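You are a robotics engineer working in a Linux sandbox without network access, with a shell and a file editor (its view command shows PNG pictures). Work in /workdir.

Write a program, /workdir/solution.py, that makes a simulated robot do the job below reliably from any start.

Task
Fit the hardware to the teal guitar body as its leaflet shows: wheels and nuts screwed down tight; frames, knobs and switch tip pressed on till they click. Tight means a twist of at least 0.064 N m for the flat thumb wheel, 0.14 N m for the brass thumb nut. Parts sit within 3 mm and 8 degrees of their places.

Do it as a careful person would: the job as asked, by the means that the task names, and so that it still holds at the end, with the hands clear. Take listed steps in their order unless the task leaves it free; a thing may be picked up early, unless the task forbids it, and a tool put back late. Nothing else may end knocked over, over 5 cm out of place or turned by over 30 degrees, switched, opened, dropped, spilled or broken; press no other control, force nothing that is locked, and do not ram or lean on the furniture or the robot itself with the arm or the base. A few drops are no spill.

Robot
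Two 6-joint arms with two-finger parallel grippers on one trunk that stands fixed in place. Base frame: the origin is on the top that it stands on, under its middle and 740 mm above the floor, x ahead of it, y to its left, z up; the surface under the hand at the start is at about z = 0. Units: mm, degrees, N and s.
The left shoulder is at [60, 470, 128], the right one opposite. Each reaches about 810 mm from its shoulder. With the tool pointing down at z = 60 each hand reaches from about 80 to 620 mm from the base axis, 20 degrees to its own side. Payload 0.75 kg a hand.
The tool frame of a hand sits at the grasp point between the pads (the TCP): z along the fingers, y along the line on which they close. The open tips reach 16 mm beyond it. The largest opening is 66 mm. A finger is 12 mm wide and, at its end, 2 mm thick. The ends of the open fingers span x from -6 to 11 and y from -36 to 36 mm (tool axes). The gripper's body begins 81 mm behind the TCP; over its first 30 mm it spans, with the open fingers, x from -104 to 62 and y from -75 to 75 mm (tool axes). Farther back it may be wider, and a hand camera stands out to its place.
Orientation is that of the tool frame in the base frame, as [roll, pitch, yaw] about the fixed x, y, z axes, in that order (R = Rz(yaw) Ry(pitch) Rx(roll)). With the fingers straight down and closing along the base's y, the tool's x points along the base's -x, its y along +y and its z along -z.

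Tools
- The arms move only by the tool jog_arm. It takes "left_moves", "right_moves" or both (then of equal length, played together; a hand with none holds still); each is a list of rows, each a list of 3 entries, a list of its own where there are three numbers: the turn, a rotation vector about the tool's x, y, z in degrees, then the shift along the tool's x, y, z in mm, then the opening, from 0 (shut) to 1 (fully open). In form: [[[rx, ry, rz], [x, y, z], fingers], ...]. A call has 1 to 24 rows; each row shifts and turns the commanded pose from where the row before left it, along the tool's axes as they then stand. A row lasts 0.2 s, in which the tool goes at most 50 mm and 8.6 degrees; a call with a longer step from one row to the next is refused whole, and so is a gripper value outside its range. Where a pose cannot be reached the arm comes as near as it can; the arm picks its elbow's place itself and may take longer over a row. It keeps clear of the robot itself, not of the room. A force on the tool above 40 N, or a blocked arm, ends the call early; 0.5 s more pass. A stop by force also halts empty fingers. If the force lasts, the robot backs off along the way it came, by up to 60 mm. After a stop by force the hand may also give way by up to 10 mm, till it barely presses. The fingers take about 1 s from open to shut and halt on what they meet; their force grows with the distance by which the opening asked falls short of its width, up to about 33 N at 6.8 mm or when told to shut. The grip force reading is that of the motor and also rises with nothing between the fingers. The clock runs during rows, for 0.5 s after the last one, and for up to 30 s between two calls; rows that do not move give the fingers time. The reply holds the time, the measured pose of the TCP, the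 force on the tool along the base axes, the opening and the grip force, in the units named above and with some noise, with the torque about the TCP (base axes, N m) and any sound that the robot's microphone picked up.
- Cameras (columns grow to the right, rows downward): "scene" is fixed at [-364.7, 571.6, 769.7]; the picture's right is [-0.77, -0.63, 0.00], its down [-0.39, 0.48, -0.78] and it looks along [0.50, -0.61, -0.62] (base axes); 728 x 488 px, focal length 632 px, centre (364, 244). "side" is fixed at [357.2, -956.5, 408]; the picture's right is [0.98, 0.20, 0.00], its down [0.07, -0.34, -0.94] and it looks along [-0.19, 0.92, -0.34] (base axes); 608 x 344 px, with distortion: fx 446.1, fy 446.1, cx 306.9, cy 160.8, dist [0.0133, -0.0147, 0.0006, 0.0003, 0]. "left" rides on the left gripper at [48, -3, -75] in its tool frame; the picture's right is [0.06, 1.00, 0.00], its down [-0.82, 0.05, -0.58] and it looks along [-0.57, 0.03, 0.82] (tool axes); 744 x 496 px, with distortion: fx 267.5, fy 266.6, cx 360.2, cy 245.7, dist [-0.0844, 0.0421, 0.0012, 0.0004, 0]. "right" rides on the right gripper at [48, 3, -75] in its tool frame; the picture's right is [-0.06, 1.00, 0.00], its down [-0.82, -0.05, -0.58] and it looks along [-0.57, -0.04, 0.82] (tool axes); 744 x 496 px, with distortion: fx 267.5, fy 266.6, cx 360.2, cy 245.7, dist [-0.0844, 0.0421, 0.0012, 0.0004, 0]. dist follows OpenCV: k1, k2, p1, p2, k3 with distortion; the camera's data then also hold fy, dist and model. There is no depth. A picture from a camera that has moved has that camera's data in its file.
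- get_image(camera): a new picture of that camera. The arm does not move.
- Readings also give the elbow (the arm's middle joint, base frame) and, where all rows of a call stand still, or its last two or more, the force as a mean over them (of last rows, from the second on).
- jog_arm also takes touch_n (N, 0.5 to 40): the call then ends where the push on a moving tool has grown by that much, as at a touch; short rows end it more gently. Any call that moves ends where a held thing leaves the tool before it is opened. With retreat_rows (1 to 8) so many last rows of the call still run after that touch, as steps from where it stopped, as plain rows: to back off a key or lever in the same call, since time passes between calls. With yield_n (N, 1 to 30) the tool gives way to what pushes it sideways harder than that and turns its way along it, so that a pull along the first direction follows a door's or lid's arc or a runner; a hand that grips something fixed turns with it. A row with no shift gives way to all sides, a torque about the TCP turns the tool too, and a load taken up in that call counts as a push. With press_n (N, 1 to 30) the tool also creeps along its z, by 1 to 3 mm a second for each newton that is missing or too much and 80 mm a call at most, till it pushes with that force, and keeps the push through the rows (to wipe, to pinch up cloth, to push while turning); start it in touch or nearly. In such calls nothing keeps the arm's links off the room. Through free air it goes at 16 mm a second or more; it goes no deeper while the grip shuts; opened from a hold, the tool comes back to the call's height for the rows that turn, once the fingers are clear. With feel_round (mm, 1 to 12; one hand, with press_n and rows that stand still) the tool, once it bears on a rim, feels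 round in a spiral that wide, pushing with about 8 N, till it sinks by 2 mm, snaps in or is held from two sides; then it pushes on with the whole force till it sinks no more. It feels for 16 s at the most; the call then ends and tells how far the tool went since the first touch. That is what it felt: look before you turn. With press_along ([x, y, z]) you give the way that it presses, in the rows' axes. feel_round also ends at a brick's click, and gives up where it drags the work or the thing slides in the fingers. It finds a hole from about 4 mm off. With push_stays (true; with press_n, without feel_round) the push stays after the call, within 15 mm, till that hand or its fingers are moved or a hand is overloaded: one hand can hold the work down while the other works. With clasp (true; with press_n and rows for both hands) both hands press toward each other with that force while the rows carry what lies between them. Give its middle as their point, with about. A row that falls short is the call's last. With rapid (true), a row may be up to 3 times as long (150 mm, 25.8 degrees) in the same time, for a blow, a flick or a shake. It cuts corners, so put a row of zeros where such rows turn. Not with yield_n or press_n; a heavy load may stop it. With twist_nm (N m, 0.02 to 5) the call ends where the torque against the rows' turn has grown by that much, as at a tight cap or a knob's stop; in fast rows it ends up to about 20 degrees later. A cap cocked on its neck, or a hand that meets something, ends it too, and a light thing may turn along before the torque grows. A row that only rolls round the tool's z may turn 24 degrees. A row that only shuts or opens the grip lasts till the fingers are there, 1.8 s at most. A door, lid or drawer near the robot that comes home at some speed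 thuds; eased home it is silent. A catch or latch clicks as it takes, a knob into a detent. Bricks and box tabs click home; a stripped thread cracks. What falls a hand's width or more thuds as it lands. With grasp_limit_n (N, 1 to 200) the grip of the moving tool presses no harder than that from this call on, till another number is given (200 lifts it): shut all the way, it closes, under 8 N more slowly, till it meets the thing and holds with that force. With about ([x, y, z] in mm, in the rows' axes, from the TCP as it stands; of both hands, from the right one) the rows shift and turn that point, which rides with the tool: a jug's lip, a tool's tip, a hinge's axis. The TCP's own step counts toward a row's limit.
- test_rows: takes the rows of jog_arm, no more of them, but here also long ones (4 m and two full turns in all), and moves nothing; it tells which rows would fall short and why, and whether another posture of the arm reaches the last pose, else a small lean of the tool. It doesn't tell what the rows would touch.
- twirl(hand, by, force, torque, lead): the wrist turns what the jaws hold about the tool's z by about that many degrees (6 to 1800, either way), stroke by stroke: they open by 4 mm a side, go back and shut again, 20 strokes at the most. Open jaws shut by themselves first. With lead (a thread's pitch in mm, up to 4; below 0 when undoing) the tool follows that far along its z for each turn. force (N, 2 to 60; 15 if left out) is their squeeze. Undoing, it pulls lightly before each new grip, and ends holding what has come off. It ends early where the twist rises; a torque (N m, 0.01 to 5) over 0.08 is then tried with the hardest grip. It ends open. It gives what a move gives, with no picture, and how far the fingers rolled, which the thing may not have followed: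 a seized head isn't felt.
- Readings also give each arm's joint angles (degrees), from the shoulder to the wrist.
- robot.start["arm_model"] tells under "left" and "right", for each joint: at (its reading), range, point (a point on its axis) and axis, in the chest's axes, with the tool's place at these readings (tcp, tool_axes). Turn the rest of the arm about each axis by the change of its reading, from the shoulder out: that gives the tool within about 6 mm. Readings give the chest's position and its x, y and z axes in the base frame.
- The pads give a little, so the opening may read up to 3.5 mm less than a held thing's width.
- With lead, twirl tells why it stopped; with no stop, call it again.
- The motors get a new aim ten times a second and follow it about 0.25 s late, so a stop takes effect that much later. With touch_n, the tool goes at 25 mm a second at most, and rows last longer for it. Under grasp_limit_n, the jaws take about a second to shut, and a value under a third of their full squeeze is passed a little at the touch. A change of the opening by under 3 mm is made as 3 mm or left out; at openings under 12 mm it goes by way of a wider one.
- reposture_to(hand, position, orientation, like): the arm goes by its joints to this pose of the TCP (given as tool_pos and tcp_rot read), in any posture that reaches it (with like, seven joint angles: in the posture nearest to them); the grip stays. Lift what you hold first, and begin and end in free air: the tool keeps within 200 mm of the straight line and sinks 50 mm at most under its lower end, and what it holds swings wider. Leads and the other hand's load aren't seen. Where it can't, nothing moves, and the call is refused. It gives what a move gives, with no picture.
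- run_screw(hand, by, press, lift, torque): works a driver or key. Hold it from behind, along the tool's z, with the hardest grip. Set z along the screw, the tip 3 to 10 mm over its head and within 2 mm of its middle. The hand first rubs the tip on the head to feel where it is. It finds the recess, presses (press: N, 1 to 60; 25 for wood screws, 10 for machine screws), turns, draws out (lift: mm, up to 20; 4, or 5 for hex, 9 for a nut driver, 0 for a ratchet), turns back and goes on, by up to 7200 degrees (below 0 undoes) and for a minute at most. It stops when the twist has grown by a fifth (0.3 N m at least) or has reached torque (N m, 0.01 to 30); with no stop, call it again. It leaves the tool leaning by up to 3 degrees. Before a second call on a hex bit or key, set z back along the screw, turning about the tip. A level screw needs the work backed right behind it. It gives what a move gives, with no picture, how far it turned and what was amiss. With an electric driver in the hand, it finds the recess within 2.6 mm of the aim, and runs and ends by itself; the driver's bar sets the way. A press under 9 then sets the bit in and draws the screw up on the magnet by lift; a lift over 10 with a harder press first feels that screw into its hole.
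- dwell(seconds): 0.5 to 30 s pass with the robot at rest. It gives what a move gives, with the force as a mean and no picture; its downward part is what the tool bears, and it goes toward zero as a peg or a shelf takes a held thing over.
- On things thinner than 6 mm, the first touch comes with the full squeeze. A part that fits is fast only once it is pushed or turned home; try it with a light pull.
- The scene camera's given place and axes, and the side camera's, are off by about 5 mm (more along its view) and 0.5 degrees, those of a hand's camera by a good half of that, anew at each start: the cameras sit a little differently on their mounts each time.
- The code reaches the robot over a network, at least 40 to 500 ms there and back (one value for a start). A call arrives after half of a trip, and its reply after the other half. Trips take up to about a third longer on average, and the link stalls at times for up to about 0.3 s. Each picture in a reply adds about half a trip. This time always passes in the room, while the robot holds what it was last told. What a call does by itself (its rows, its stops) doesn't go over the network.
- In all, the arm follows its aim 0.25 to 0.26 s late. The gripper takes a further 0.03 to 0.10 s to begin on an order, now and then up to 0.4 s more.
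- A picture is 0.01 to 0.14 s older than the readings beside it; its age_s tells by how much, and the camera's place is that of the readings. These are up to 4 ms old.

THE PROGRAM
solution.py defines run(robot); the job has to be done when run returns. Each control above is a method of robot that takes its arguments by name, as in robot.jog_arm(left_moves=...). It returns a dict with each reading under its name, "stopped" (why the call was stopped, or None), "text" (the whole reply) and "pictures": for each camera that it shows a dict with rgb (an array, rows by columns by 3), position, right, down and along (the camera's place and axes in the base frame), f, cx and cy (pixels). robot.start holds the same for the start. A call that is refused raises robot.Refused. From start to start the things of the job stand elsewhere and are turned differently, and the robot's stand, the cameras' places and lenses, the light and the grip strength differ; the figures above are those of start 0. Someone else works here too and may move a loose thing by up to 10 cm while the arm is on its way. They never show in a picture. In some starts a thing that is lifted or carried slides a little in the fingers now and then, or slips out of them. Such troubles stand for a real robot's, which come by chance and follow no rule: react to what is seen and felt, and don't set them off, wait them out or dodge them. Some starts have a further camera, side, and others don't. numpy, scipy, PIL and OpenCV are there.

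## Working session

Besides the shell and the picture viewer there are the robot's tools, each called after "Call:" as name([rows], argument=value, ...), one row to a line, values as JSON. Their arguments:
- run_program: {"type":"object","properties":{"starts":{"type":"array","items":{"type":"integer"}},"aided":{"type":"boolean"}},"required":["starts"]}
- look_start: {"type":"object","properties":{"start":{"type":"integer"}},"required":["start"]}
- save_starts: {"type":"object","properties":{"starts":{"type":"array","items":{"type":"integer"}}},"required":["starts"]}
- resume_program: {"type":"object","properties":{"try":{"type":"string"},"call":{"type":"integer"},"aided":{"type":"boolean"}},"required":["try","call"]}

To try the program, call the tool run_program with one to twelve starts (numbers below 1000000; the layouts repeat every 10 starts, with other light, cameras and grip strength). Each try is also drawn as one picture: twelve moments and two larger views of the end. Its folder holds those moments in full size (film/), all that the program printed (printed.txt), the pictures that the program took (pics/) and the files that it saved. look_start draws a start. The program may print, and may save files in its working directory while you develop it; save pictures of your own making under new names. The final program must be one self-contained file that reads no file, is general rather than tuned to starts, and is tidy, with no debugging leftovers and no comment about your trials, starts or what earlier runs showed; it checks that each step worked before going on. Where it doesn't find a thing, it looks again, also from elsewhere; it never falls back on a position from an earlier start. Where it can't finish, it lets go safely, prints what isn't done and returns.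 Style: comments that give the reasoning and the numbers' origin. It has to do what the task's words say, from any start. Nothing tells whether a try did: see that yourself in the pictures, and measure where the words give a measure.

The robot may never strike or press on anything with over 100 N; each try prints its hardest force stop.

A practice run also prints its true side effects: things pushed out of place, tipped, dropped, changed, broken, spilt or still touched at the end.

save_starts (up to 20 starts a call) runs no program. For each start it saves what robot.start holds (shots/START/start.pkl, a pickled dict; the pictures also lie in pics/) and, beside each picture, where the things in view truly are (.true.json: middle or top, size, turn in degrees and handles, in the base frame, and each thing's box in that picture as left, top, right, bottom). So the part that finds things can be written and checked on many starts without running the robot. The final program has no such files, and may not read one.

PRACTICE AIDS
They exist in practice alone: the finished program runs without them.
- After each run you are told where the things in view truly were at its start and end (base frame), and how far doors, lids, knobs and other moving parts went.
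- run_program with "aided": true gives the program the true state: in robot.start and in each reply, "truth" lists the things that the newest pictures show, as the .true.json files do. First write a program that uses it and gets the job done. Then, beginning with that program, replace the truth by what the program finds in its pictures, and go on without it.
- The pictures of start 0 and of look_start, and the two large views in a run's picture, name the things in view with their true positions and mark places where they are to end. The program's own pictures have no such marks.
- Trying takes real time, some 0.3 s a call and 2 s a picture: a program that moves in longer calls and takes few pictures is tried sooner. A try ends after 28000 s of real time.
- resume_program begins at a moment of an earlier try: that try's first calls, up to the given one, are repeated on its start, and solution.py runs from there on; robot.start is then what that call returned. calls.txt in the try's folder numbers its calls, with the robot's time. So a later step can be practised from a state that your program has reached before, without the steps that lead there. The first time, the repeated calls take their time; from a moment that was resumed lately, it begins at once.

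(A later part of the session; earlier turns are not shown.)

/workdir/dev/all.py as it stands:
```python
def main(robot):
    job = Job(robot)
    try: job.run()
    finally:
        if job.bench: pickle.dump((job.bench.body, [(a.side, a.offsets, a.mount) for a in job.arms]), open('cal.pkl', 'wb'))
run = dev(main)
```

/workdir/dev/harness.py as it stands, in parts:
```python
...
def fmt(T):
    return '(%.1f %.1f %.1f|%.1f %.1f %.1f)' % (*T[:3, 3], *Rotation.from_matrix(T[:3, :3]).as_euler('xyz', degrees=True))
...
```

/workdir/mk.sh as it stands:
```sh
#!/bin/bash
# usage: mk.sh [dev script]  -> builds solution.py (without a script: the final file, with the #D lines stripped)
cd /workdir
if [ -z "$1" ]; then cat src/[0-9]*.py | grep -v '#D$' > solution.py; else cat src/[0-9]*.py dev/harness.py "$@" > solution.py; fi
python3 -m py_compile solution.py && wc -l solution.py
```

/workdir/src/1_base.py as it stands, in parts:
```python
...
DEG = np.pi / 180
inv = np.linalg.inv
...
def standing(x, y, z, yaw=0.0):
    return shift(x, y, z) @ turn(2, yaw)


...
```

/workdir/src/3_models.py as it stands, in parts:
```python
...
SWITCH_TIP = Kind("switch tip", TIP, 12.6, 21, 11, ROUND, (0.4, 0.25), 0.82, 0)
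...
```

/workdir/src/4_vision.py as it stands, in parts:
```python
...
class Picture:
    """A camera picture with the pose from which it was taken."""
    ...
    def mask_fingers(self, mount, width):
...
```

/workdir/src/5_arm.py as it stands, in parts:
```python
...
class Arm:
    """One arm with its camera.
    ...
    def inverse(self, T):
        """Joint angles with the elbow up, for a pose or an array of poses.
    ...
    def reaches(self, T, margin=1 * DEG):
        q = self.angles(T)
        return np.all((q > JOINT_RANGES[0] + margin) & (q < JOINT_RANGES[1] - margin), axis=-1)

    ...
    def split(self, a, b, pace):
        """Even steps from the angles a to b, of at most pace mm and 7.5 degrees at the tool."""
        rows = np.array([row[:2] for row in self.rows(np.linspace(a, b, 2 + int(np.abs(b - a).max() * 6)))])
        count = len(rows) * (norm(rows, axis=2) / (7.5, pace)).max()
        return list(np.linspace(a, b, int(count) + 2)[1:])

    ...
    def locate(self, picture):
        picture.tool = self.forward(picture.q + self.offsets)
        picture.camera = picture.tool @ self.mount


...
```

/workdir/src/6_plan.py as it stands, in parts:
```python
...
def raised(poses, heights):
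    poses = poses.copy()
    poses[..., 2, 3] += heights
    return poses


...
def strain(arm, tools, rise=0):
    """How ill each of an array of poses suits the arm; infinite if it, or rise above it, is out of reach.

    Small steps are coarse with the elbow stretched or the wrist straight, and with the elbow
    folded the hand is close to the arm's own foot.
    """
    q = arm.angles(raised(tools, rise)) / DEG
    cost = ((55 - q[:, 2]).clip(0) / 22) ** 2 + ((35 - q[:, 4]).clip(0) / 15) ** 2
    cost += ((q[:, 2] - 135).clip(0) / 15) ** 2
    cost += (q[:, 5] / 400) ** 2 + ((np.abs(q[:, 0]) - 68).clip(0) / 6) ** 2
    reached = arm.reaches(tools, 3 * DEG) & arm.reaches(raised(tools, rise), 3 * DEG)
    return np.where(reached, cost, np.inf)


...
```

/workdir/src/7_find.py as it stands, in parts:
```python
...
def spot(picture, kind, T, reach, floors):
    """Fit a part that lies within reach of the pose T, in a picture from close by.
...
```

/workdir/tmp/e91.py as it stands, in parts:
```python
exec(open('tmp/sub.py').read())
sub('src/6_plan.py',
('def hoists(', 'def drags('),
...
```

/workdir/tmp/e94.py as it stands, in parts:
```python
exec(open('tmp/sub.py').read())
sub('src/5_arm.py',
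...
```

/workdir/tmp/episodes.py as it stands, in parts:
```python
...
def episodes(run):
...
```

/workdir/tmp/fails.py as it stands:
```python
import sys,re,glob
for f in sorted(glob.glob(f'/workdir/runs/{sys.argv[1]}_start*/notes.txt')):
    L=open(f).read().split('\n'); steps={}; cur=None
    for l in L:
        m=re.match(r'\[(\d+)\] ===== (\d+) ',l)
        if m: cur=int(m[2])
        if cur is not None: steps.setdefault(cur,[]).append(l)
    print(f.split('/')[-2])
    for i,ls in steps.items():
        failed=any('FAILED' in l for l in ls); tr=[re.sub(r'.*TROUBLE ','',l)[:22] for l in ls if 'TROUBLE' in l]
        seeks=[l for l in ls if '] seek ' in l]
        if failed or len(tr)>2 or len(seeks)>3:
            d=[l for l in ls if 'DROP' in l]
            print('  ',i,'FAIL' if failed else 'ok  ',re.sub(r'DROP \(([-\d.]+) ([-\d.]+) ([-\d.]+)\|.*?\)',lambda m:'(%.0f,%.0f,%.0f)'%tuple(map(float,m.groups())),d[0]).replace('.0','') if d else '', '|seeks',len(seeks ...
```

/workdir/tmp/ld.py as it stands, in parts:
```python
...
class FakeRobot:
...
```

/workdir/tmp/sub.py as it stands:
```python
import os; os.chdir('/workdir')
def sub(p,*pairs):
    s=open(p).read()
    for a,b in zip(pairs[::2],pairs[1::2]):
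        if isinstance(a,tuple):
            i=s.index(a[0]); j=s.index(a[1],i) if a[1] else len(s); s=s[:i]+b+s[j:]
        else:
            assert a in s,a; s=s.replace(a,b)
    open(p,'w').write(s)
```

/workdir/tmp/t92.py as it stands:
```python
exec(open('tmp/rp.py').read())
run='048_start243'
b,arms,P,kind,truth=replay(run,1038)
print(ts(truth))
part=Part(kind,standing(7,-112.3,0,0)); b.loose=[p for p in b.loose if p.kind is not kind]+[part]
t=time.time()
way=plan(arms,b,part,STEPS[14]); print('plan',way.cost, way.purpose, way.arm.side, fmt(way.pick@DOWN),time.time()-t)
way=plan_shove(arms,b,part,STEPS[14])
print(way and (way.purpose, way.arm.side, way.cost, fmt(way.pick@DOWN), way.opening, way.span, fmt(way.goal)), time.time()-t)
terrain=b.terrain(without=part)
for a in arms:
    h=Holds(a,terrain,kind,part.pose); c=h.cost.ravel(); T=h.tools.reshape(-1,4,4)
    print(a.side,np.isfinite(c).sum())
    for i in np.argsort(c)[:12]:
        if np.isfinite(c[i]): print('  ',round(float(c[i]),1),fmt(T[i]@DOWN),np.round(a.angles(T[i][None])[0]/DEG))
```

```bash
cd /workdir && cat > tmp/sl.py <<'EOF'
import glob,re,collections
n=0
for f in sorted(glob.glob('runs/0[2-4]*_start*/notes.txt')):
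    r=f.split('/')[1]
    if int(r[:3])<22 or int(r[:3]) in (38,39,41): continue
    n+=1; step=None; L=open(f).read().split('\n')
    for i,l in enumerate(L):
        m=re.match(r'\[\d+\] ===== (\d+) ([a-z ]+?)( held| placed|  |$)',l)
        if m: step=(int(m[1]),m[2])
        m=re.match(r'\[(\d+)\] TROUBLE (.*)',l)
        if m and ('held thing' in l or 'not between' in l):
            prev=[x for x in L[max(0,i-6):i] if not re.match(r'\[\d+\]   ',x)]
            print(r,m[1],step,m[2][:28],'|',re.sub(r'^\[\d+\] ','',prev[-1])[:22] if prev else '')
print(n)
EOF
python3 tmp/sl.py; python3 tmp/fails.py 044 | cut -c1-200 | head -40
```

```text
022_start22 827 (12, 'switch tip') it is not between the finger | regrip [  0.96  -0.11 
022_start22 850 (12, 'switch tip') it is not between the finger | at grip [ 0.51  0.31 -
022_start22 898 (12, 'switch tip') it is not between the finger | at grip [ 0.38 -0.5   
022_start22 974 (12, 'switch tip') it is not between the finger | regrip [  0.76  -0.23 
022_start22 1077 (12, 'switch tip') it is not between the finger | regrip [ -0.45  -2.3  
023_start30 179 (1, 'black pickup') stopped in row 4 (left hand) | shut 37.2 [-0.69 -0.26
023_start37 884 (12, 'switch tip') stopped in row 5 (right hand | push 16 [ 0.07 -1.65 -
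023_start41 737 (9, 'thumb nut') it is not between the finger | regrip [-8.09 -2.56 -4
023_start41 748 (9, 'thumb nut') it is not between the finger | regrip [  0.91  -2.4  
023_start41 759 (9, 'thumb nut') it is not between the finger | regrip [  1.75   0.5  
023_start41 771 (9, 'thumb nut') it is not between the finger | regrip [  0.98  -0.63 
023_start41 782 (9, 'thumb nut') it is not between the finger | regrip [  1.29  -1.44 
023_start41 793 (9, 'thumb nut') it is not between the finger | regrip [  0.79  -1.18 
023_start41 795 (9, 'thumb nut') stopped in row 2 (right hand | TROUBLE it is not betw
023_start41 806 (9, 'thumb nut') it is not between the finger | regrip [  2.09  -0.23 
023_start41 817 (9, 'thumb nut') it is not between the finger | regrip [  1.72   0.4  
023_start41 828 (9, 'thumb nut') it is not between the finger | regrip [  1.83   0.04 
023_start41 839 (9, 'thumb nut') it is not between the finger | regrip [  0.69  -0.79 
023_start41 850 (9, 'thumb nut') it is not between the finger | regrip [  1.29   0.25 
023_start41 861 (9, 'thumb nut') it is not between the finger | regrip [  3.18  -0.12 
023_start41 872 (9, 'thumb nut') it is not between the finger | regrip [  0.49  -0.35 
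024_start32 628 (8, 'thumb nut') stopped in row 2 (right hand | stroke left 30 tw 0.15
024_start32 889 (12, 'switch tip') stopped in row 5 (right hand | push 16 [-0.3  -1.23 -
024_start55 565 (8, 'thumb nut') stopped in row 5 (right hand | TROUBLE it has not cau
024_start58 896 (12, 'switch tip') stopped in row 4 (right hand | push 24 [-3.99 -3.67 -
024_start59 517 (8, 'thumb nut') stopped in row 5 (right hand | TROUBLE it has not cau
024_start59 865 (12, 'switch tip') stopped in row 6 (right hand | push 16 [ 0.   -1.5  -
024_start60 860 (12, 'switch tip') stopped in row 6 (right hand | push 16 [-0.23 -1.82 -
025_start73 604 (9, 'thumb nut') stopped in row 5 (right hand | shut 17.1 [-0.39 -0.09
026_start75 1281 (12, 'switch tip') it is not between the finger | at grip [-0.55 -0.41 -
026_start75 1463 (12, 'switch tip') it is not between the finger | at grip [-0.09 -0.86 -
026_start75 1494 (12, 'switch tip') it is not between the finger | at grip [ 0.56 -0.46  
026_start75 1524 (12, 'switch tip') it is not between the finger | at grip [ 0.29 -1.12 -
026_start80 1043 (12, 'switch tip') it is not between the finger | at grip [ 0.18 -0.13  
026_start82 898 (12, 'switch tip') it is not between the finger | at grip [ 0.56  0.99 -
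026_start82 927 (12, 'switch tip') it is not between the finger | at grip [ 0.02 -0.49 -
026_start82 1023 (12, 'switch tip') it is not between the finger | at grip [-0.56  0.12 -
026_start82 1052 (12, 'switch tip') it is not between the finger | at grip [-0.6  1.   0.
026_start89 172 (0, 'silver pickup') stopped in row 6 (left hand) | shut 37.2 [-0.34  0.1 
027_start89 506 (7, 'bridge') stopped in row 5 (right hand | shut 13.0 [0.47 0.21 0
028_start100 144 (0, 'silver pickup') stopped in row 5 (left hand) | shut 37.5 [-0.42 -0.06
028_start101 509 (7, 'bridge') stopped in row 4 (right hand | shut 12.9 [-0.04 -0.02
028_start103 845 (12, 'switch tip') it is not between the finger | at grip [ 0.42  0.15 -
029_start112 180 (1, 'black pickup') stopped in row 5 (left hand) | shut 37.2 [ 0.08  0.37
030_start130 165 (0, 'silver pickup') stopped in row 5 (left hand) | shut 37.5 [-0.57  0.32
030_start130 814 (6, 'tailpiece') stopped in row 5 (right hand | shut 18.3 [ 0.69 -0.23
030_start133 993 (9, 'thumb nut') stopped in row 9 (right hand | shut 16.8 [-0.25  0.29
030_start133 1957 (16, 'gold knob') it is not between the finger | at grip [ 0.7  -0.96  
030_start134 1313 (12, 'switch tip') it is not between the finger | regrip [ -1.03   1.08 
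030_start136 999 (9, 'thumb nut') stopped in row 5 (right hand | shut 17.8 [ 0.07  1.48
031_start135 832 (8, 'thumb nut') stopped in row 5 (right hand | shut 16.8 [0.12 0.08 0
031_start136 283 (2, 'pickup frame') stopped in row 9 (left hand) | shut 45.8 [-0.41 -0.69
031_start136 576 (2, 'pickup frame') stopped in row 7 (left hand) | in hand (-0.01 0.05 -0
031_start139 175 (0, 'silver pickup') stopped in row 5 (left hand) | shut 37.5 [-1.23  0.41
031_start139 207 (0, 'silver pickup') stopped in row 5 (left hand) | shut 37.5 [-0.68  0.61
032_start140 716 (9, 'thumb nut') stopped in row 4 (right hand | shut 16.8 [ 0.41  0.55
032_start142 179 (1, 'black pickup') stopped in row 5 (left hand) | shut 37.2 [-0.3  -0.43
032_start142 211 (1, 'black pickup') stopped in row 9 (left hand) | shut 37.2 [-0.43 -0.66
033_start149 212 (0, 'silver pickup') it is not between the finger | at grip [-0.76  0.42 -
033_start149 388 (0, 'silver pickup') it is not between the finger | at grip [ 0.49  0.68 -
033_start153 181 (0, 'silver pickup') stopped in row 5 (left hand) | shut 37.4 [-0.86 -0.07
034_start151 216 (1, 'black pickup') stopped in row 5 (left hand) | shut 37.4 [ 0.26 -0.32
036_start170 145 (0, 'silver pickup') stopped in row 5 (left hand) | shut 37.2 [ 0.64  0.33
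036_start170 848 (3, 'pickup frame') stopped in row 15 (left hand | in hand (-0.68 -0.04 -
036_start170 1918 (10, 'switch ring') stopped in row 3 (left hand) | shut 31.2 [-0.84 -0.25
036_start170 1950 (10, 'switch ring') it is not between the finger | at grip [ 0.47  0.72 -
036_start171 575 (2, 'pickup frame') stopped in row 5 (left hand) | shut 45.8 [ 0.64 -0.  
036_start171 1884 (11, 'pickguard') it is not between the finger | at grip [-0.74  0.88  
036_start171 1915 (11, 'pickguard') it is not between the finger | at grip [ 0.18 -0.23 -
036_start171 1946 (11, 'pickguard') it is not between the finger | at grip [-0.27  0.2   
036_start172 1306 (11, 'pickguard') it is not between the finger | at grip [-0.33  0.37  
036_start172 1339 (11, 'pickguard') it is not between the finger | at grip [0.81 0.46 1.2
036_start172 1372 (11, 'pickguard') it is not between the finger | at grip [ 0.17 -0.37  
036_start172 1403 (11, 'pickguard') it is not between the finger | at grip [ 0.37 -0.64  
036_start174 2247 (16, 'gold knob') it is not between the finger | at grip [-0.91  0.29  
036_start175 421 (3, 'pickup frame') stopped in row 6 (left hand) | shut 45.9 [ 0.3   0.71
036_start175 896 (5, 'thumb wheel') it is not between the finger | at grip [-0.12 -0.68  
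036_start175 942 (5, 'thumb wheel') it is not between the finger | at grip [ 0.71  0.74 -
036_start175 2113 (11, 'pickguard') it is not between the finger | at grip [0.33 0.23 0.3
036_start177 1846 (9, 'thumb nut') stopped in row 1 (right hand | shut 16.9 [-0.76 -1.47
036_start178 1599 (7, 'bridge') stopped in row 8 (right hand | shut 13.2 [-0.89 -1.08
036_start179 319 (1, 'black pickup') stopped in row 5 (left hand) | shut 37.3 [-0.39  0.49
036_start179 1862 (9, 'thumb nut') stopped in row 5 (right hand | shut 16.6 [-1.25 -0.27
036_start179 1917 (10, 'switch ring') stopped in row 3 (left hand) | shut 31.2 [-0.43 -2.71
036_start179 1950 (10, 'switch ring') stopped in row 3 (left hand) | shut 31.2 [-0.9  -2.24
040_start193 144 (0, 'silver pickup') stopped in row 5 (left hand) | shut 37.4 [-0.68  0.04
040_start193 405 (0, 'silver pickup') stopped in row 5 (left hand) | in hand (0.40 0.10 -1.
040_start193 558 (1, 'black pickup') stopped in row 6 (left hand) | in hand (0.85 -0.22 -1
040_start193 759 (1, 'black pickup') stopped in row 6 (left hand) | in hand (-0.10 0.04 -0
040_start193 790 (1, 'black pickup') stopped in row 5 (left hand) | shut 37.4 [-1.07  0.28
040_start193 900 (2, 'pickup frame') stopped in row 7 (left hand) | in hand (-0.21 -0.00 -
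040_start196 145 (0, 'silver pickup') stopped in row 6 (left hand) | shut 37.2 [-1.13  0.26
043_start210 533 (6, 'tailpiece') stopped in row 7 (right hand | shut 18.2 [-0.87  0.31
044_start226 144 (0, 'silver pickup') stopped in row 5 (left hand) | shut 37.3 [0.33 0.34 0
044_start226 293 (3, 'pickup frame') stopped in row 17 (right han | in hand (-0.21 -0.01 -
044_start226 1494 (7, 'bridge') stopped in row 4 (right hand | shut 13.0 [-0.48 -0.01
044_start226 3151 (15, 'gold knob') stopped in row 6 (right hand | in hand (0.54 -0.17 1.
044_start228 1060 (10, 'switch ring') stopped in row 4 (left hand) | shut 31.4 [ 2.24 -0.18
045_start231 216 (2, 'pickup frame') stopped in row 1 (left hand) | in hand (0.49 0.09 -0.
045_start236 370 (4, 'thumb wheel') stopped in row 4 (right hand | TROUBLE it has not cau
048_start249 768 (10, 'switch ring') it is not between the finger | lowered [-2.83  5.28 -
048_start251 275 (3, 'pickup frame') stopped in row 5 (left hand) | shut 45.8 [-0.45  0.07
153
044_start221
   5 FAIL [422] (389,-210,123) T[365, -299] yaw -82 tilt 0 z [6, 12] |seeks 1 | it lies where no hand 
   7 FAIL [713] (256,-110,127) T[111, -161] yaw 5 tilt 90 z [0, 14] |seeks 3 | dropped
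   16 ok   [1618] (538,-341,118) T[305, -262] yaw -88 tilt 180 z [0, 16] |seeks 3 | it did not go onto its;it did not go onto its;it did not go onto its;the grip does not suit
044_start222
   5 FAIL [429] (390,-205,119) T[374, -275] yaw 14 tilt 90 z [-4, 21] |seeks 4 | it is nowhere to be se
   10 FAIL [1075] (474,183,114) T[499, 210] yaw 0 tilt 12 z [0, 11] |seeks 1 | it could not be got in;it did not go onto its;it did not go onto its;it did not go onto its;the grip does not suit
   12 ok   [1295] (252,-296,112)  |seeks 4 | 
   14 FAIL  |seeks 10 | it is nowhere to be se
   15 FAIL [2102] (522,-452,109) T[528, -429] yaw 32 tilt 180 z [0, 16] |seeks 2 | dropped;it did not go onto its;it did not go onto its;it did not go onto its;the grip does not suit
   16 FAIL [2210] (145,-179,116) T[135, -186] yaw -157 tilt 0 z [0, 16] |seeks 1 | the hand met something;it did not go onto its;it did not go onto its;it did not go onto its;the grip does not suit
044_start223
   5 ok   [430] (497,-374,138) T[484, -351] yaw -131 tilt 180 z [0, 6] |seeks 2 | it has not caught its ;it has not caught its ;it has not caught its ;the grip does not suit
   12 ok   [1348] (272,-387,104)  |seeks 3 | dropped;it did not go onto its
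   13 FAIL [1488] (241,-295,103) T[291, -302] yaw -88 tilt 0 z [0, 16] |seeks 1 | it has turned in the f;it did not go onto its;it did not go onto its;it did not go onto its;the grip does not suit
044_start224
   5 FAIL  |seeks 0 | it could not be got in;it could not be got in;it could not be got in;it could not be got in;it could not be got in
   7 FAIL [696] (297,-288,110) T[292, -289] yaw -63 tilt 0 z [0, 14] |seeks 1 | it did not go onto its;it did not go onto its;it did not go onto its;the grip does not suit;it did not go onto its
   12 ok   [1291] (379,-489,119)  |seeks 5 | 
044_start226
   3 FAIL  |seeks 1 | it lies where no hand 
   4 FAIL [389] (412,-310,114) T[415, -340] yaw -90 tilt 0 z [12, 18] |seeks 5 | it has turned in the f;it is nowhere to be se
   5 FAIL  |seeks 15 | it is nowhere to be se
   7 FAIL [1462] (137,-186,110) T[133, -183] yaw 122 tilt 0 z [0, 14] |seeks 3 | stopped in row 4 (righ;it did not go onto its;it did not go onto its;it did not go onto its;the grip does not suit
   8 ok   [1597] (516,-344,115) T[528, -287] yaw -75 tilt 180 z [0, 12] |seeks 8 | 
   9 FAIL  |seeks 9 | it is nowhere to be se
   12 FAIL [2751] (281,-270,130)  |seeks 4 | stopped in row 2 (righ;the grip does not suit;stopped in row 3 (righ;the grip does not suit;stopped in row 3 (righ
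   15 ok   [3116] (168,-197,121) T[154, -223] yaw -91 tilt 0 z [0, 16] |seeks 2 | stopped in row 6 (righ;the guitar is not wher
044_start227
   7 FAIL [624] (260,-282,110) T[241, -377] yaw 75 tilt 90 z [0, 14] |seeks 9 | it has turned in the f;it has turned in the f;it did not go onto its;it did not go onto its;it did not go onto its
   9 ok   [1221] (247,-289,110) T[219, -270] yaw -88 tilt 90 z [-4, 21] |seeks 1 | it did not go onto its;it did not go onto its;it did not go onto its;the grip does not suit
   12 ok   [1815] (252,-258,133)  |seeks 6 | 
   16 ok   [2287] (291,-416,117) T[258, -492] yaw 12 tilt 180 z [0, 16] |seeks 1 | it did not go onto its;it did not go onto its;it did not go onto its;the grip does not suit
044_start228
044_start229
   5 ok   [430] (358,-312,118) T[347, -342] yaw -134 tilt 180 z [6, 12] |seeks 1 | it has not caught its ;it has not caught its ;it has not caught its ;the grip does not suit
   11 FAIL [1201] (473,206,107) T[542, 268] yaw -111 tilt 14 z [0, 13] |seeks 1 | it lies where no hand 
   14 FAIL [1460] (448,-462,118) T[303, -266] yaw -24 tilt 0 z [0, 16] |seeks 4 | it is nowhere to be se
```

```bash
cd /workdir && for r in 045_start231 044_start224; do echo == $r; grep -v '^\[[0-9]*\]    ' runs/$r/notes.txt | awk '/===== 7/{f=1} /===== 8/{f=0} f' | grep -v '  body\|=====\|reset\|at grip' | cut -c1-165 | head -48; done
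```

```text
== 045_start231
[459] plan bridge right 3.8 (139.3 -20.4 -0.7|0.1 -0.0 168.4) tool (140.3 -29.0 17.0|0.0 30.0 -83.6) drag (139.3 -160.4 -0.7|0.1 -0.0 168.4)
[461] spot (-0.45 -0.50 -1.25|0.04 0.07 -0.12) z -2.0 1.14 128 
[464] spot (0.10 -0.39 -0.31|-0.00 0.09 -0.04) z -2.3 1.09 128 
[469] shut 13.2 [ 0.62 -0.39 -0.1 ]
[470] shoved [-0.5   0.06 -0.08] [0.5 0.1 2.9] 13.2
[488] seek bridge ['(142.2 -160.4 1.1|-0.1 -9.0 6.5)'] 
[489] plan bridge right 4.3 (142.2 -160.4 1.1|-0.1 -9.0 6.5) tool (140.4 -168.5 19.9|10.0 24.6 -79.3) fit 
[491] spot (0.29 -0.38 -3.76|0.05 -1.97 -0.12) z -3.5 1.13 175 
[494] spot (-0.10 -0.13 0.02|0.09 0.05 -0.00) z -3.6 1.07 128 
[500] shut 13.2 [-5.06  0.95  0.53]
[503] in hand (-0.61 -0.32 1.52|0.35 -1.24 -0.40) 0.83 106 w 13.2
[505] in hand (-0.64 -0.32 1.52|0.35 -1.15 -0.42) 0.82 212 w 13.2
[507] in hand (-0.67 -0.32 1.53|0.35 -1.08 -0.43) 0.82 318 w 13.2
[510] hover [0.27 0.23 3.8 ]
[513] lowered [-0.2   0.11 -5.01] of 12.9 
[513] TROUBLE it did not go onto its place
[517] in hand (0.15 -0.06 0.08|-0.10 -1.07 0.27) 0.82 106 w 13.2
[519] in hand (0.12 -0.03 0.11|-0.08 -1.00 0.23) 0.83 212 w 13.2
[521] in hand (0.09 -0.03 0.14|-0.08 -0.95 0.21) 0.83 318 w 13.2
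[523] hover [0.53 0.3  3.43]
[528] lowered [-0.24  0.54 -5.66] of 12.9 
[528] TROUBLE it did not go onto its place
[532] in hand (0.30 -0.00 -0.23|-0.04 -0.93 0.18) 0.79 107 w 13.2
[534] in hand (0.22 0.01 -0.22|-0.04 -0.75 0.15) 0.81 212 w 13.2
[536] in hand (0.17 0.00 -0.18|-0.03 -0.74 0.13) 0.82 318 w 13.2
[538] hover [ 0.28 -0.67  3.87]
[543] lowered [  0.99   0.21 -18.35] of 12.9 
[543] TROUBLE it did not go onto its place
[546] in hand (0.21 -0.05 -0.09|0.01 -1.27 0.13) 0.82 107 w 13.2
[548] in hand (3.57 0.33 -2.47|0.15 -0.49 -0.21) 0.86 107 w 13.2
[557] put down (210.0 -360.0 0.0|0.0 0.0 -60.0) sunk 1.6 True
[560] TROUBLE the grip does not suit the place
[563] plan bridge right 0.4 (210.5 -359.8 0.0|0.0 0.0 -60.0) tool (214.0 -357.8 19.4|0.0 5.0 30.0) fit 
[565] spot (0.32 0.15 -2.34|0.09 0.03 -0.30) z -2.4 1.11 128 
[568] spot (0.00 0.01 -0.23|0.44 0.06 0.03) z -3.0 1.13 127 
[573] shut 13.2 [ 0.28 -0.04 -0.05]
[576] in hand (0.26 0.06 -1.03|0.12 -0.56 0.16) 0.86 102 w 13.2
[578] in hand (0.24 0.06 -1.01|0.11 -0.51 0.16) 0.85 204 w 13.2
[580] in hand (0.24 0.05 -1.00|0.11 -0.53 0.15) 0.84 306 w 13.2
[582] hover [-0.67  0.6   2.97]
[588] lowered [  0.36   0.45 -14.37] of 12.9 
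[592] inspect (-0.35 -0.44 -3.12|-2.46 0.64 0.93) 1.07 159 
== 044_start224
[682] plan bridge right 0.0 (296.1 -289.2 -0.4|0.1 -0.2 116.6) tool (298.8 -287.9 19.3|0.2 0.1 26.6) fit 
[684] spot (-0.28 0.37 -0.86|0.35 0.02 -0.13) z -1.5 1.13 133 T[294.0, -290.0] yaw -63.0 tilt 0 z [0.0, 14.0]
[687] spot (0.23 0.29 -0.08|0.35 0.01 -0.03) z -1.9 1.13 127 T[294.0, -290.0] yaw -63.0 tilt 0 z [0.0, 14.0]
[692] shut 13.0 [-0.6   1.19 -1.26]
[696] DROP (297.4 -287.5 110.0|0.5 -0.8 26.5) T[292.0, -289.0] yaw -63.0 tilt 0 z [0.0, 14.0]
[696] TROUBLE dropped
[715] seek bridge ['(294.0 -288.7 -0.6|-0.0 -0.0 116.5)'] T[292.0, -289.0] yaw -63.0 tilt 0 z [0.0, 14.0]
[716] plan bridge right 0.0 (294.0 -288.7 -0.6|-0.0 -0.0 116.5) tool (296.7 -287.4 19.1|0.0 -0.0 26.5) fit 
[718] spot (-0.20 0.49 -0.59|0.21 0.02 -0.09) z -1.4 1.13 127 T[292.0, -289.0] yaw -63.0 tilt 0 z [0.0, 14.0]
[721] spot (0.17 -0.06 -0.25|0.19 0.01 -0.07) z -1.8 1.12 133 T[292.0, -289.0] yaw -63.0 tilt 0 z [0.0, 14.0]
[726] shut 13.0 [-0.19 -0.3  -0.72]
[729] in hand (-0.10 -0.08 0.51|-0.03 -1.24 0.15) 0.88 102 w 13.0
[731] in hand (-0.15 -0.12 0.95|-0.04 -1.95 0.02) 0.86 206 w 13.0
[733] in hand (-0.14 -0.10 0.97|-0.04 -1.99 -0.05) 0.85 309 w 13.0
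[734] hover [-0.52 -0.31  2.71]
[740] lowered [ 1.59  2.39 -3.53] of 12.9 T[341.0, -102.0] yaw -90.0 tilt 0 z [65.0, 79.0]
[740] TROUBLE it did not go onto its place
[744] in hand (0.15 -0.03 -0.61|0.00 -1.44 0.21) 0.88 102 w 13.0
[746] in hand (0.18 -0.05 -1.00|-0.01 -0.85 0.09) 0.91 204 w 13.0
[748] in hand (0.17 -0.04 -1.01|0.00 -0.81 0.07) 0.89 306 w 13.0
[749] hover [-0.25  0.55  2.98]
[754] lowered [  0.67  -0.15 -17.99] of 12.9 T[340.0, -104.0] yaw -90.0 tilt 5 z [46.0, 67.0]
[754] TROUBLE it did not go onto its place
[758] in hand (-0.18 0.02 1.00|0.02 2.38 -0.07) 0.92 108 w 13.0
[760] in hand (-0.18 0.03 1.04|0.02 2.31 -0.08) 0.93 216 w 13.0
[762] in hand (-0.18 0.04 1.05|0.02 2.31 -0.08) 0.91 324 w 13.0
[766] hover [1.49 0.77 3.63]
[769] lowered [  0.31  -0.39 -18.12] of 12.9 T[340.0, -105.0] yaw -90.0 tilt 3 z [48.0, 67.0]
[769] TROUBLE it did not go onto its place
[772] in hand (-0.02 0.05 -0.06|0.04 0.27 0.09) 0.87 108 w 13.0
[774] in hand (-0.02 -0.00 -0.14|-0.04 0.29 -0.02) 0.84 110 w 13.0
[783] put down (330.0 -300.0 0.0|0.0 0.0 -60.0) sunk 2.7 True
[786] TROUBLE the grip does not suit the place
[789] plan bridge right 0.0 (331.2 -299.1 0.0|0.0 0.0 -60.0) tool (333.8 -297.6 19.7|0.0 0.0 30.0) fit 
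[791] spot (-0.19 -1.28 -1.00|0.24 0.01 -0.43) z -1.2 1.13 127 T[327.0, -300.0] yaw -60.0 tilt 0 z [0.0, 14.0]
[794] spot (0.13 0.07 -0.42|0.37 0.02 0.05) z -1.9 1.12 133 T[327.0, -300.0] yaw -60.0 tilt 0 z [0.0, 14.0]
[799] shut 13.0 [-0.36  0.24  0.36]
[802] in hand (0.31 -0.04 0.42|-0.05 -1.00 0.17) 0.94 102 w 13.0
[804] in hand (0.25 -0.09 0.81|-0.05 -1.56 0.01) 0.93 204 w 13.0
[806] in hand (0.25 -0.09 0.82|-0.05 -1.57 -0.02) 0.93 306 w 13.0
[807] hover [-0.2  -0.08  2.24]
[812] lowered [  0.95  -0.09 -18.62] of 12.9 T[340.0, -104.0] yaw -89.0 tilt 5 z [46.0, 67.0]
[812] TROUBLE it did not go onto its place
[812] FAILED it did not go onto its place
[815] in hand (-0.08 0.02 0.38|0.06 2.04 -0.03) 0.83 108 w 13.0
[817] in hand (-0.07 -0.00 -0.28|-0.01 0.55 -0.07) 0.84 108 w 13.0
[825] put down (330.0 -300.0 0.0|0.0 0.0 -60.0) sunk 3.0 True
```

```bash
cd /workdir && cat > tmp/e1.py <<'EOF'
exec(open('tmp/sub.py').read())
sub('src/6_plan.py', '''    reached = arm.reaches(tools, 3 * DEG) & arm.reaches(raised(tools, rise), 3 * DEG)
''', '''    # The first joint decides whether a part by the trunk can be had at all, so it keeps the least margin.
    margin = np.array([1.5, 3, 3, 3, 3, 3]) * DEG
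    reached = arm.reaches(tools, margin) & arm.reaches(raised(tools, rise), margin)
''')
EOF
python3 tmp/e1.py; ./mk.sh dev/all.py; python3 tmp/t92.py; python3 tmp/t96.py
```

```text
2744 solution.py
T[232, -143, 52] yaw -101 tilt 0 z [44, 60] T[10, -108, 8] yaw -159 tilt 0 z [0, 16]
plan 15.325358 regrip right (14.2 -114.2 19.0|-0.0 -50.0 165.0) 2.7204787731170654
('drag', 'right', np.float64(6.778550246017591), '(14.3 -113.7 19.0|0.0 -50.0 168.8)', np.float64(36.0), 25.14604377746582, '(-13.0 -232.3 0.0|0.0 0.0 0.0)') 3.2998106479644775
right 3
   6.8 (14.2 -114.2 17.6|-0.0 -50.0 165.0) [  73.   21.  123.   61.   60. -137.]
   7.0 (13.4 -116.0 17.6|0.0 -50.0 150.0) [  74.   16.  132.   75.   50. -138.]
   7.1 (14.4 -112.3 17.6|0.0 -50.0 180.0) [  74.   26.  113.   50.   69. -138.]
left 0
Counter({'.': 1821, 's': 97, '#': 26, 'B': 2})
start13 black knob # [ -68. -345.]
start13 black knob # [ -68. -300.]
start13 black knob # [ -77. -330.]
start13 black knob # [ -61. -277.]
start13 black knob # [ -51. -145.]
start13 black knob # [ -54. -142.]
start13 black knob # [ -50. -152.]
start13 black knob # [-23. -98.]
start4 gold knob # [ -19. -368.]
start6 bridge # [ 14. -99.]
start6 black knob # [ -62. -358.]
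start6 black knob # [ -45. -380.]
start6 black knob # [ -54. -366.]
start6 black knob # [ -34. -355.]
start17 black pickup # [-16. 118.]
start17 black pickup # [34. 85.]
start17 black pickup # [-19. 192.]
start17 black pickup # [-13. 176.]
start8 silver pickup # [-3. 98.]
start8 gold knob # [ -59. -139.]
start8 gold knob # [ -29. -141.]
start8 gold knob # [ -55. -182.]
start19 silver pickup # [-36. 265.]
start19 silver pickup # [-38. 282.]
start19 silver pickup B [ -3. 211.]
start19 silver pickup # [-12. 210.]
start19 silver pickup B [  2. 201.]
start19 silver pickup # [-27. 267.]
```

```bash
cd /workdir; python3 tmp/episodes.py 047_start251 047_start249; cat tmp/ep2.py; ls runs/047_start251 runs/047_start251/pics | head -20; grep -n 'def spot_body\|def fit\|support' src/4_vision.py
```

```text
251 t= 614 views 5 around [130. -60.] | before: [(151, -31, 148), (152, -28, 126)] jogs 10 | after (147, -52, 146)
251 t=1384 views 17 around [135.  62.] | before: [(134, 61, 138), (126, 49, 137)] jogs 1 | after (456, -339, 247)
251 t=1441 views 6 around [ 327. -336.] | before: [(508, -342, 218), (479, -338, 241)] jogs 1 | after (109, -324, 247)
251 t=1453 views 18 around [ 102. -203.] | before: [(196, -332, 250), (131, -333, 248)] jogs 1 | after (137, 46, 147)
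251 t=1512 views 17 around [133.  61.] | before: [(126, 46, 231), (137, 46, 147)] jogs 1 | after (457, -338, 249)
251 t=1569 views 6 around [ 327. -336.] | before: [(508, -341, 215), (479, -338, 240)] jogs 1 | after (108, -325, 248)
251 t=1581 views 14 around [ 102. -203.] | before: [(196, -333, 248), (131, -333, 248)] jogs 1 | after (49, 280, 232)
251 t=1615 views 4 around [119. 140.] | before: [(137, 279, 234), (71, 279, 233)] jogs 1 | after (205, 74, 123)
249 t= 163 views 5 around [102. 281.] | before: [(68, 261, 163), (66, 260, 146)] jogs 9 | after (91, 304, 156)
249 t=1048 views 17 around [ 120. -357.] | before: [(100, -379, 140), (99, -377, 121)] jogs 4 | after (464, -325, 242)
249 t=1101 views 6 around [ 333. -327.] | before: [(514, -328, 215), (484, -324, 235)] jogs 1 | after (114, -324, 239)
249 t=1112 views 14 around [ 102. -195.] | before: [(202, -327, 241), (136, -327, 243)] jogs 1 | after (47, 277, 240)
249 t=1144 views 4 around [106.  55.] | before: [(135, 279, 241), (69, 278, 239)] jogs 1 | after (119, -355, 143)
249 t=1192 views 5 around [ 125. -321.] | before: [(104, -380, 141), (104, -377, 121)] jogs 9 | after (161, -322, 141)
import sys,cv2
exec(open('tmp/episodes.py').read().split("if __name__")[0])
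def sheet(items,cols=4,w=400):
    out=[]
    for run,p,t in items:
        im=cv2.imread(p[4]); im=(255*(im/255.)**0.75).astype(np.uint8); im=cv2.resize(im[:400,72:672],(w,w*2//3),interpolation=cv2.INTER_AREA)
        cv2.putText(im,f'{run[-3:]} t={t:.0f} {p[1][0]} #{p[0]}',(4,18),0,0.55,(0,255,255),2); out.append(im)
    while len(out)%cols: out.append(0*out[0])
    cv2.imwrite('tmp/ep.png',np.vstack([np.hstack(out[i:i+cols]) for i in range(0,len(out),cols)]))
if __name__=='__main__':
    items=[]
    for a in sys.argv[1:]:
        run,t0,t1=a.split(':'); P,calls,_=episodes(run)
        items+=[(run,p,calls[p[0]][0]) for p in P if float(t0)<=calls[p[0]][0]<=float(t1)]
    print(len(items)); sheet(items[:24])
runs/047_start251:
calls.txt
film
film.png
pics
printed.txt
solution.py

runs/047_start251/pics:
000_left.json
000_left.png
000_right.json
000_right.png
000_scene.json
000_scene.png
000_side.json
000_side.png
002_right.json
002_right.png
004_left.json
154:Fit = namedtuple("Fit", "pose support count information")
173:def fit(pictures, shape, start, spread, others=(), reaches=(4, 3, 2, 1.5), pivot=None, prior=None):
263:    best = max(fits, key=lambda f: f.support)
264:    return inv(best.pose) @ told, best.support
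```

```bash
cd /workdir && python3 tmp/ep2.py 047_start251:1374:1392 047_start251:1500:1513 047_start251:1625:1660
```

```text
12
```

View /workdir/tmp/ep.png

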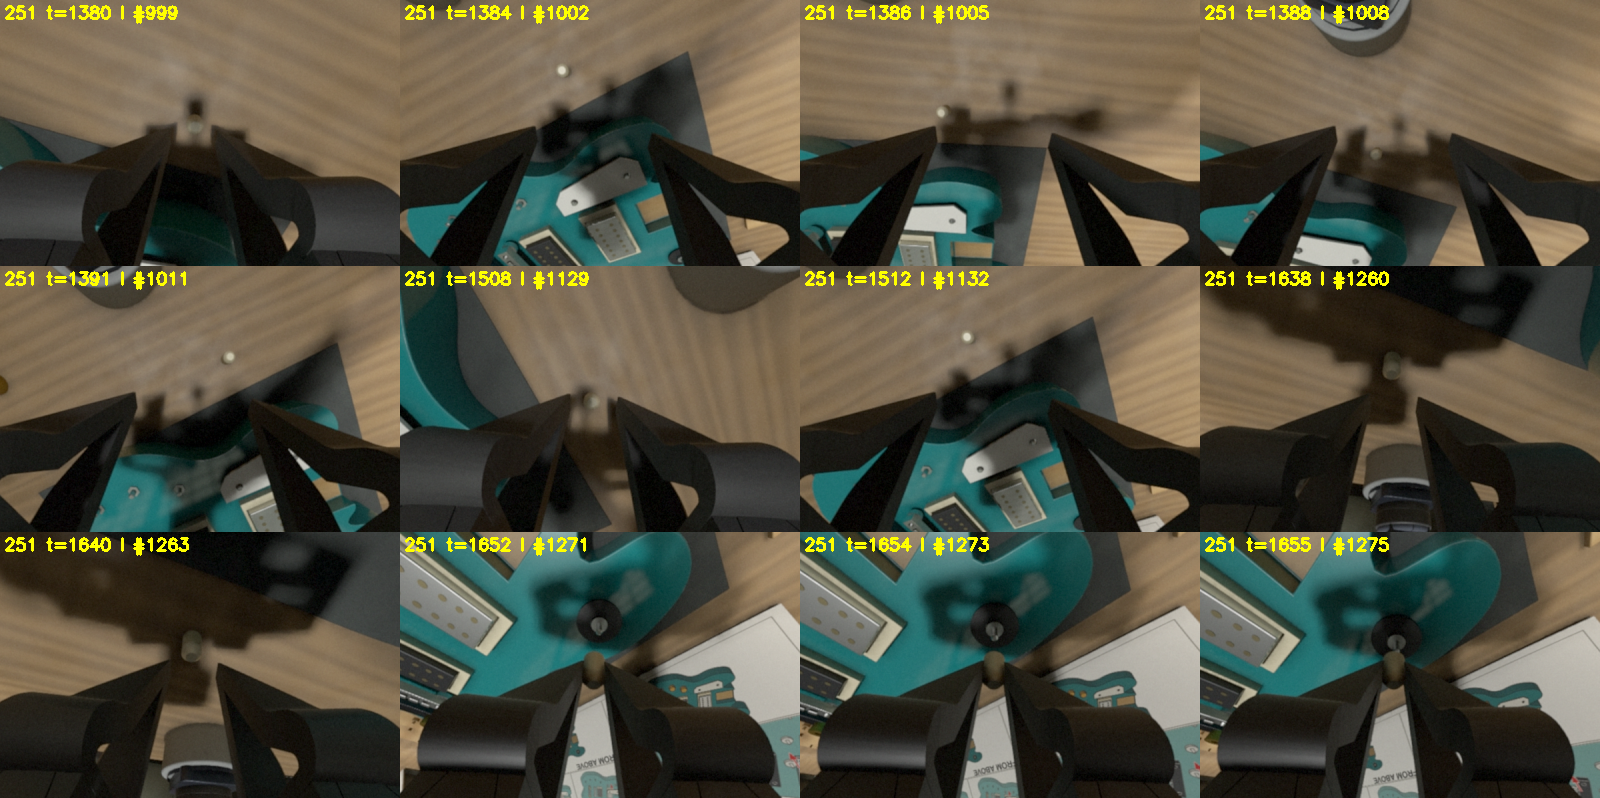

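```bash
cd /workdir && cat runs/047_start251/pics/1002_left.json | tr -d '\n ' | cut -c1-600; echo; sed -n '/^class Picture/,/def /p' src/4_vision.py | head -20; sed -n '/    def __init__(self, /,+16p' src/4_vision.py | head -40; cat > tmp/t97.py <<'EOF'
exec(open('tmp/rp.py').read())
import json
from PIL import Image
run='047_start251'
B,cal=pickle.load(open('runs/048_start251/cal.pkl','rb')); arms={}
def raw(f):
    d=json.load(open(f[:-3]+'json')); d['rgb']=np.array(Image.open(f).convert('RGB')); return d
for side,off,m in cal:
    a=arms[side]=Arm(FakeRobot(11),side,[]); a.offsets=off; a.mount=m
def load(n,width=66):
    f=glob.glob(f'runs/{run}/pics/{n}_*.png')[0]; a=arms[f.split('_')[-1][:-4]]
    p=Picture(raw(f)); p.arm,p.q=a,a.inverse(p.told@inv(a.told_mount)); a.locate(p); p.mask_fingers(a.mount,width); return p
nums=sorted(int(os.path.basename(f).split('_')[0]) for f in glob.glob(f'runs/{run}/pics/*.png'))
if __name__=='__main__':
    print([n for n in nums if 995<n<1135])
    for n in (999,1129,1260):
        p=load(n,26.6); f=spot(p,SWITCH_TIP,standing(150,61,0),14,[0]); print(n,fmt(f.pose),round(f.support/SWITCH_TIP.clarity,2),f.count)
EOF
python3 tmp/t97.py
```

```text
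class Picture:
    """A camera picture with the pose from which it was taken."""

    def __init__(self, data, camera=None):
    def __init__(self, data, camera=None):
        self.lens = data
        u, _, v = np.linalg.svd(np.array([data["right"], data["down"], data["along"]]).T)
        self.told = pose(u @ v, data["position"])
        self.camera = self.told if camera is None else camera
        self.free = np.zeros(data["rgb"].shape[:2], np.uint8)   # 255 where no finger is in the way
        self.free[4:-4, 4:-4] = 255

    def blurred(self, sigma):
        return cv2.GaussianBlur(self.lens["rgb"].astype(np.float32), (0, 0), sigma)

    @cached_property
    def fine(self):
        return self.blurred(0.7)

    @cached_property
    def soft(self):
    def __init__(self, width):
        lines = [(np.linspace(0.15, 0.85, n)[:, None] * (b - a) + a + (0, width / 2, 0),
                  np.tile((b - a) / norm(b - a), (n, 1)))
                 for (a, b), n in zip(FINGER_EDGES, (8, 24, 18, 6, 5, 6, 5))]
        self.lines = [np.vstack([a, a * (1, -1, 1)]) for a in map(np.vstack, zip(*lines))]

    def contour(self, eye):
        return self.lines


def find_mount(data, told, width):
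    """The camera's true pose on its hand, from where the open fingers show in a picture."""
    picture, fingers = Picture(data, told), Fingers(width)
    spread = [2.5] * 3 + [0.25 * DEG] * 3
    fits = [fit([picture], fingers, T, spread, reaches=(6, 4, 3, 2, 1.5), prior=np.eye(4),
                pivot=shift(*told[:3, 3]))
            for T in search([picture], fingers, [np.eye(4)], grid(*[(7, 0.7)] * 3), blur=2.0)]
[1005, 1008, 1016, 1019, 1033, 1036, 1043, 1045, 1058, 1061, 1064, 1068, 1071, 1074, 1077, 1080, 1083, 1086, 1089, 1094, 1097, 1100, 1103, 1106, 1109, 1112, 1115, 1118, 1121, 1124, 1127, 1130, 1133]cat: runs/047_start251/pics/1002_left.json: No such file or directory
Traceback (most recent call last):
  File "/workdir/tmp/t97.py", line 17, in <module>
    p=load(n,26.6); f=spot(p,SWITCH_TIP,standing(150,61,0),14,[0]); print(n,fmt(f.pose),round(f.support/SWITCH_TIP.clarity,2),f.count)
  File "/workdir/tmp/t97.py", line 11, in load
    f=glob.glob(f'runs/{run}/pics/{n}_*.png')[0]; a=arms[f.split('_')[-1][:-4]]
      ~~~~~~~~~~~~~~~~~~~~~~~~~~~~~~~~~~~~~~~^^^
IndexError: list index out of range
```

```bash
cd /workdir && cat tmp/episodes.py | head -14; python3 - <<'EOF'
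exec(open('tmp/episodes.py').read().split("if __name__")[0])
P,calls,_=episodes('047_start251')
print([(p[0],p[4].split('/')[-1][:-4]) for p in P if 995<p[0]<1135 or 1255<p[0]<1265])
EOF
```

```text
import sys,glob,json,numpy as np
def episodes(run):
    P=[]
    for f in glob.glob(f'runs/{run}/pics/*.json'):
        n,side=f.split('/')[-1][:-5].split('_')[:2]
        if side in('left','right') and 'true' not in f:
            d=json.load(open(f)); P.append((int(n),side,np.array(d['position']),np.array(d['along']),f[:-5]+'.png'))
    P.sort(key=lambda p:p[0])
    calls={int(l.split()[0]):(float(l.split()[1]),l.split()[3]) for l in open(f'runs/{run}/calls.txt')}
    nums=sorted({int(f.split('/')[-1].split('_')[0]) for f in glob.glob(f'runs/{run}/pics/*.json')}-{0})
    gets=[k for k,c in calls.items() if c[1]=='get_image']; assert len(nums)==len(gets),(len(nums),len(gets))
    to=dict(zip(nums,gets)); P=[(to[p[0]],)+p[1:] for p in P if p[0]]
    high=[p[2][2]>180 and p[3][2]<-0.6 for p in P]
    # the first close look ends the opening scan
[(999, '1058_left'), (1002, '1061_left'), (1005, '1064_left'), (1008, '1068_left'), (1011, '1071_left'), (1014, '1074_left'), (1017, '1077_left'), (1020, '1080_left'), (1023, '1083_left'), (1026, '1086_left'), (1029, '1089_left'), (1034, '1094_right'), (1037, '1097_right'), (1040, '1100_right'), (1043, '1103_right'), (1046, '1106_right'), (1049, '1109_right'), (1052, '1112_right'), (1055, '1115_right'), (1058, '1118_right'), (1061, '1121_right'), (1064, '1124_right'), (1067, '1127_right'), (1070, '1130_right'), (1073, '1133_right'), (1076, '1136_right'), (1079, '1139_right'), (1082, '1142_right'), (1085, '1146_right'), (1090, '1151_left'), (1093, '1154_left'), (1096, '1157_left'), (1099, '1160_left'), (1102, '1163_left'), (1105, '1166_left'),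 (1108, '1169_left'), (1111, '1172_left'), (1114, '1175_left'), (1117, '1178_left'), (1120, '1181_left'), (1123, '1184_left'), (1126, '1187_left'), (1129, '1190_left'), (1132, '1193_left'), (1256, '1318_left'), (1260, '1323_left'), (1263, '1326_left')]
```

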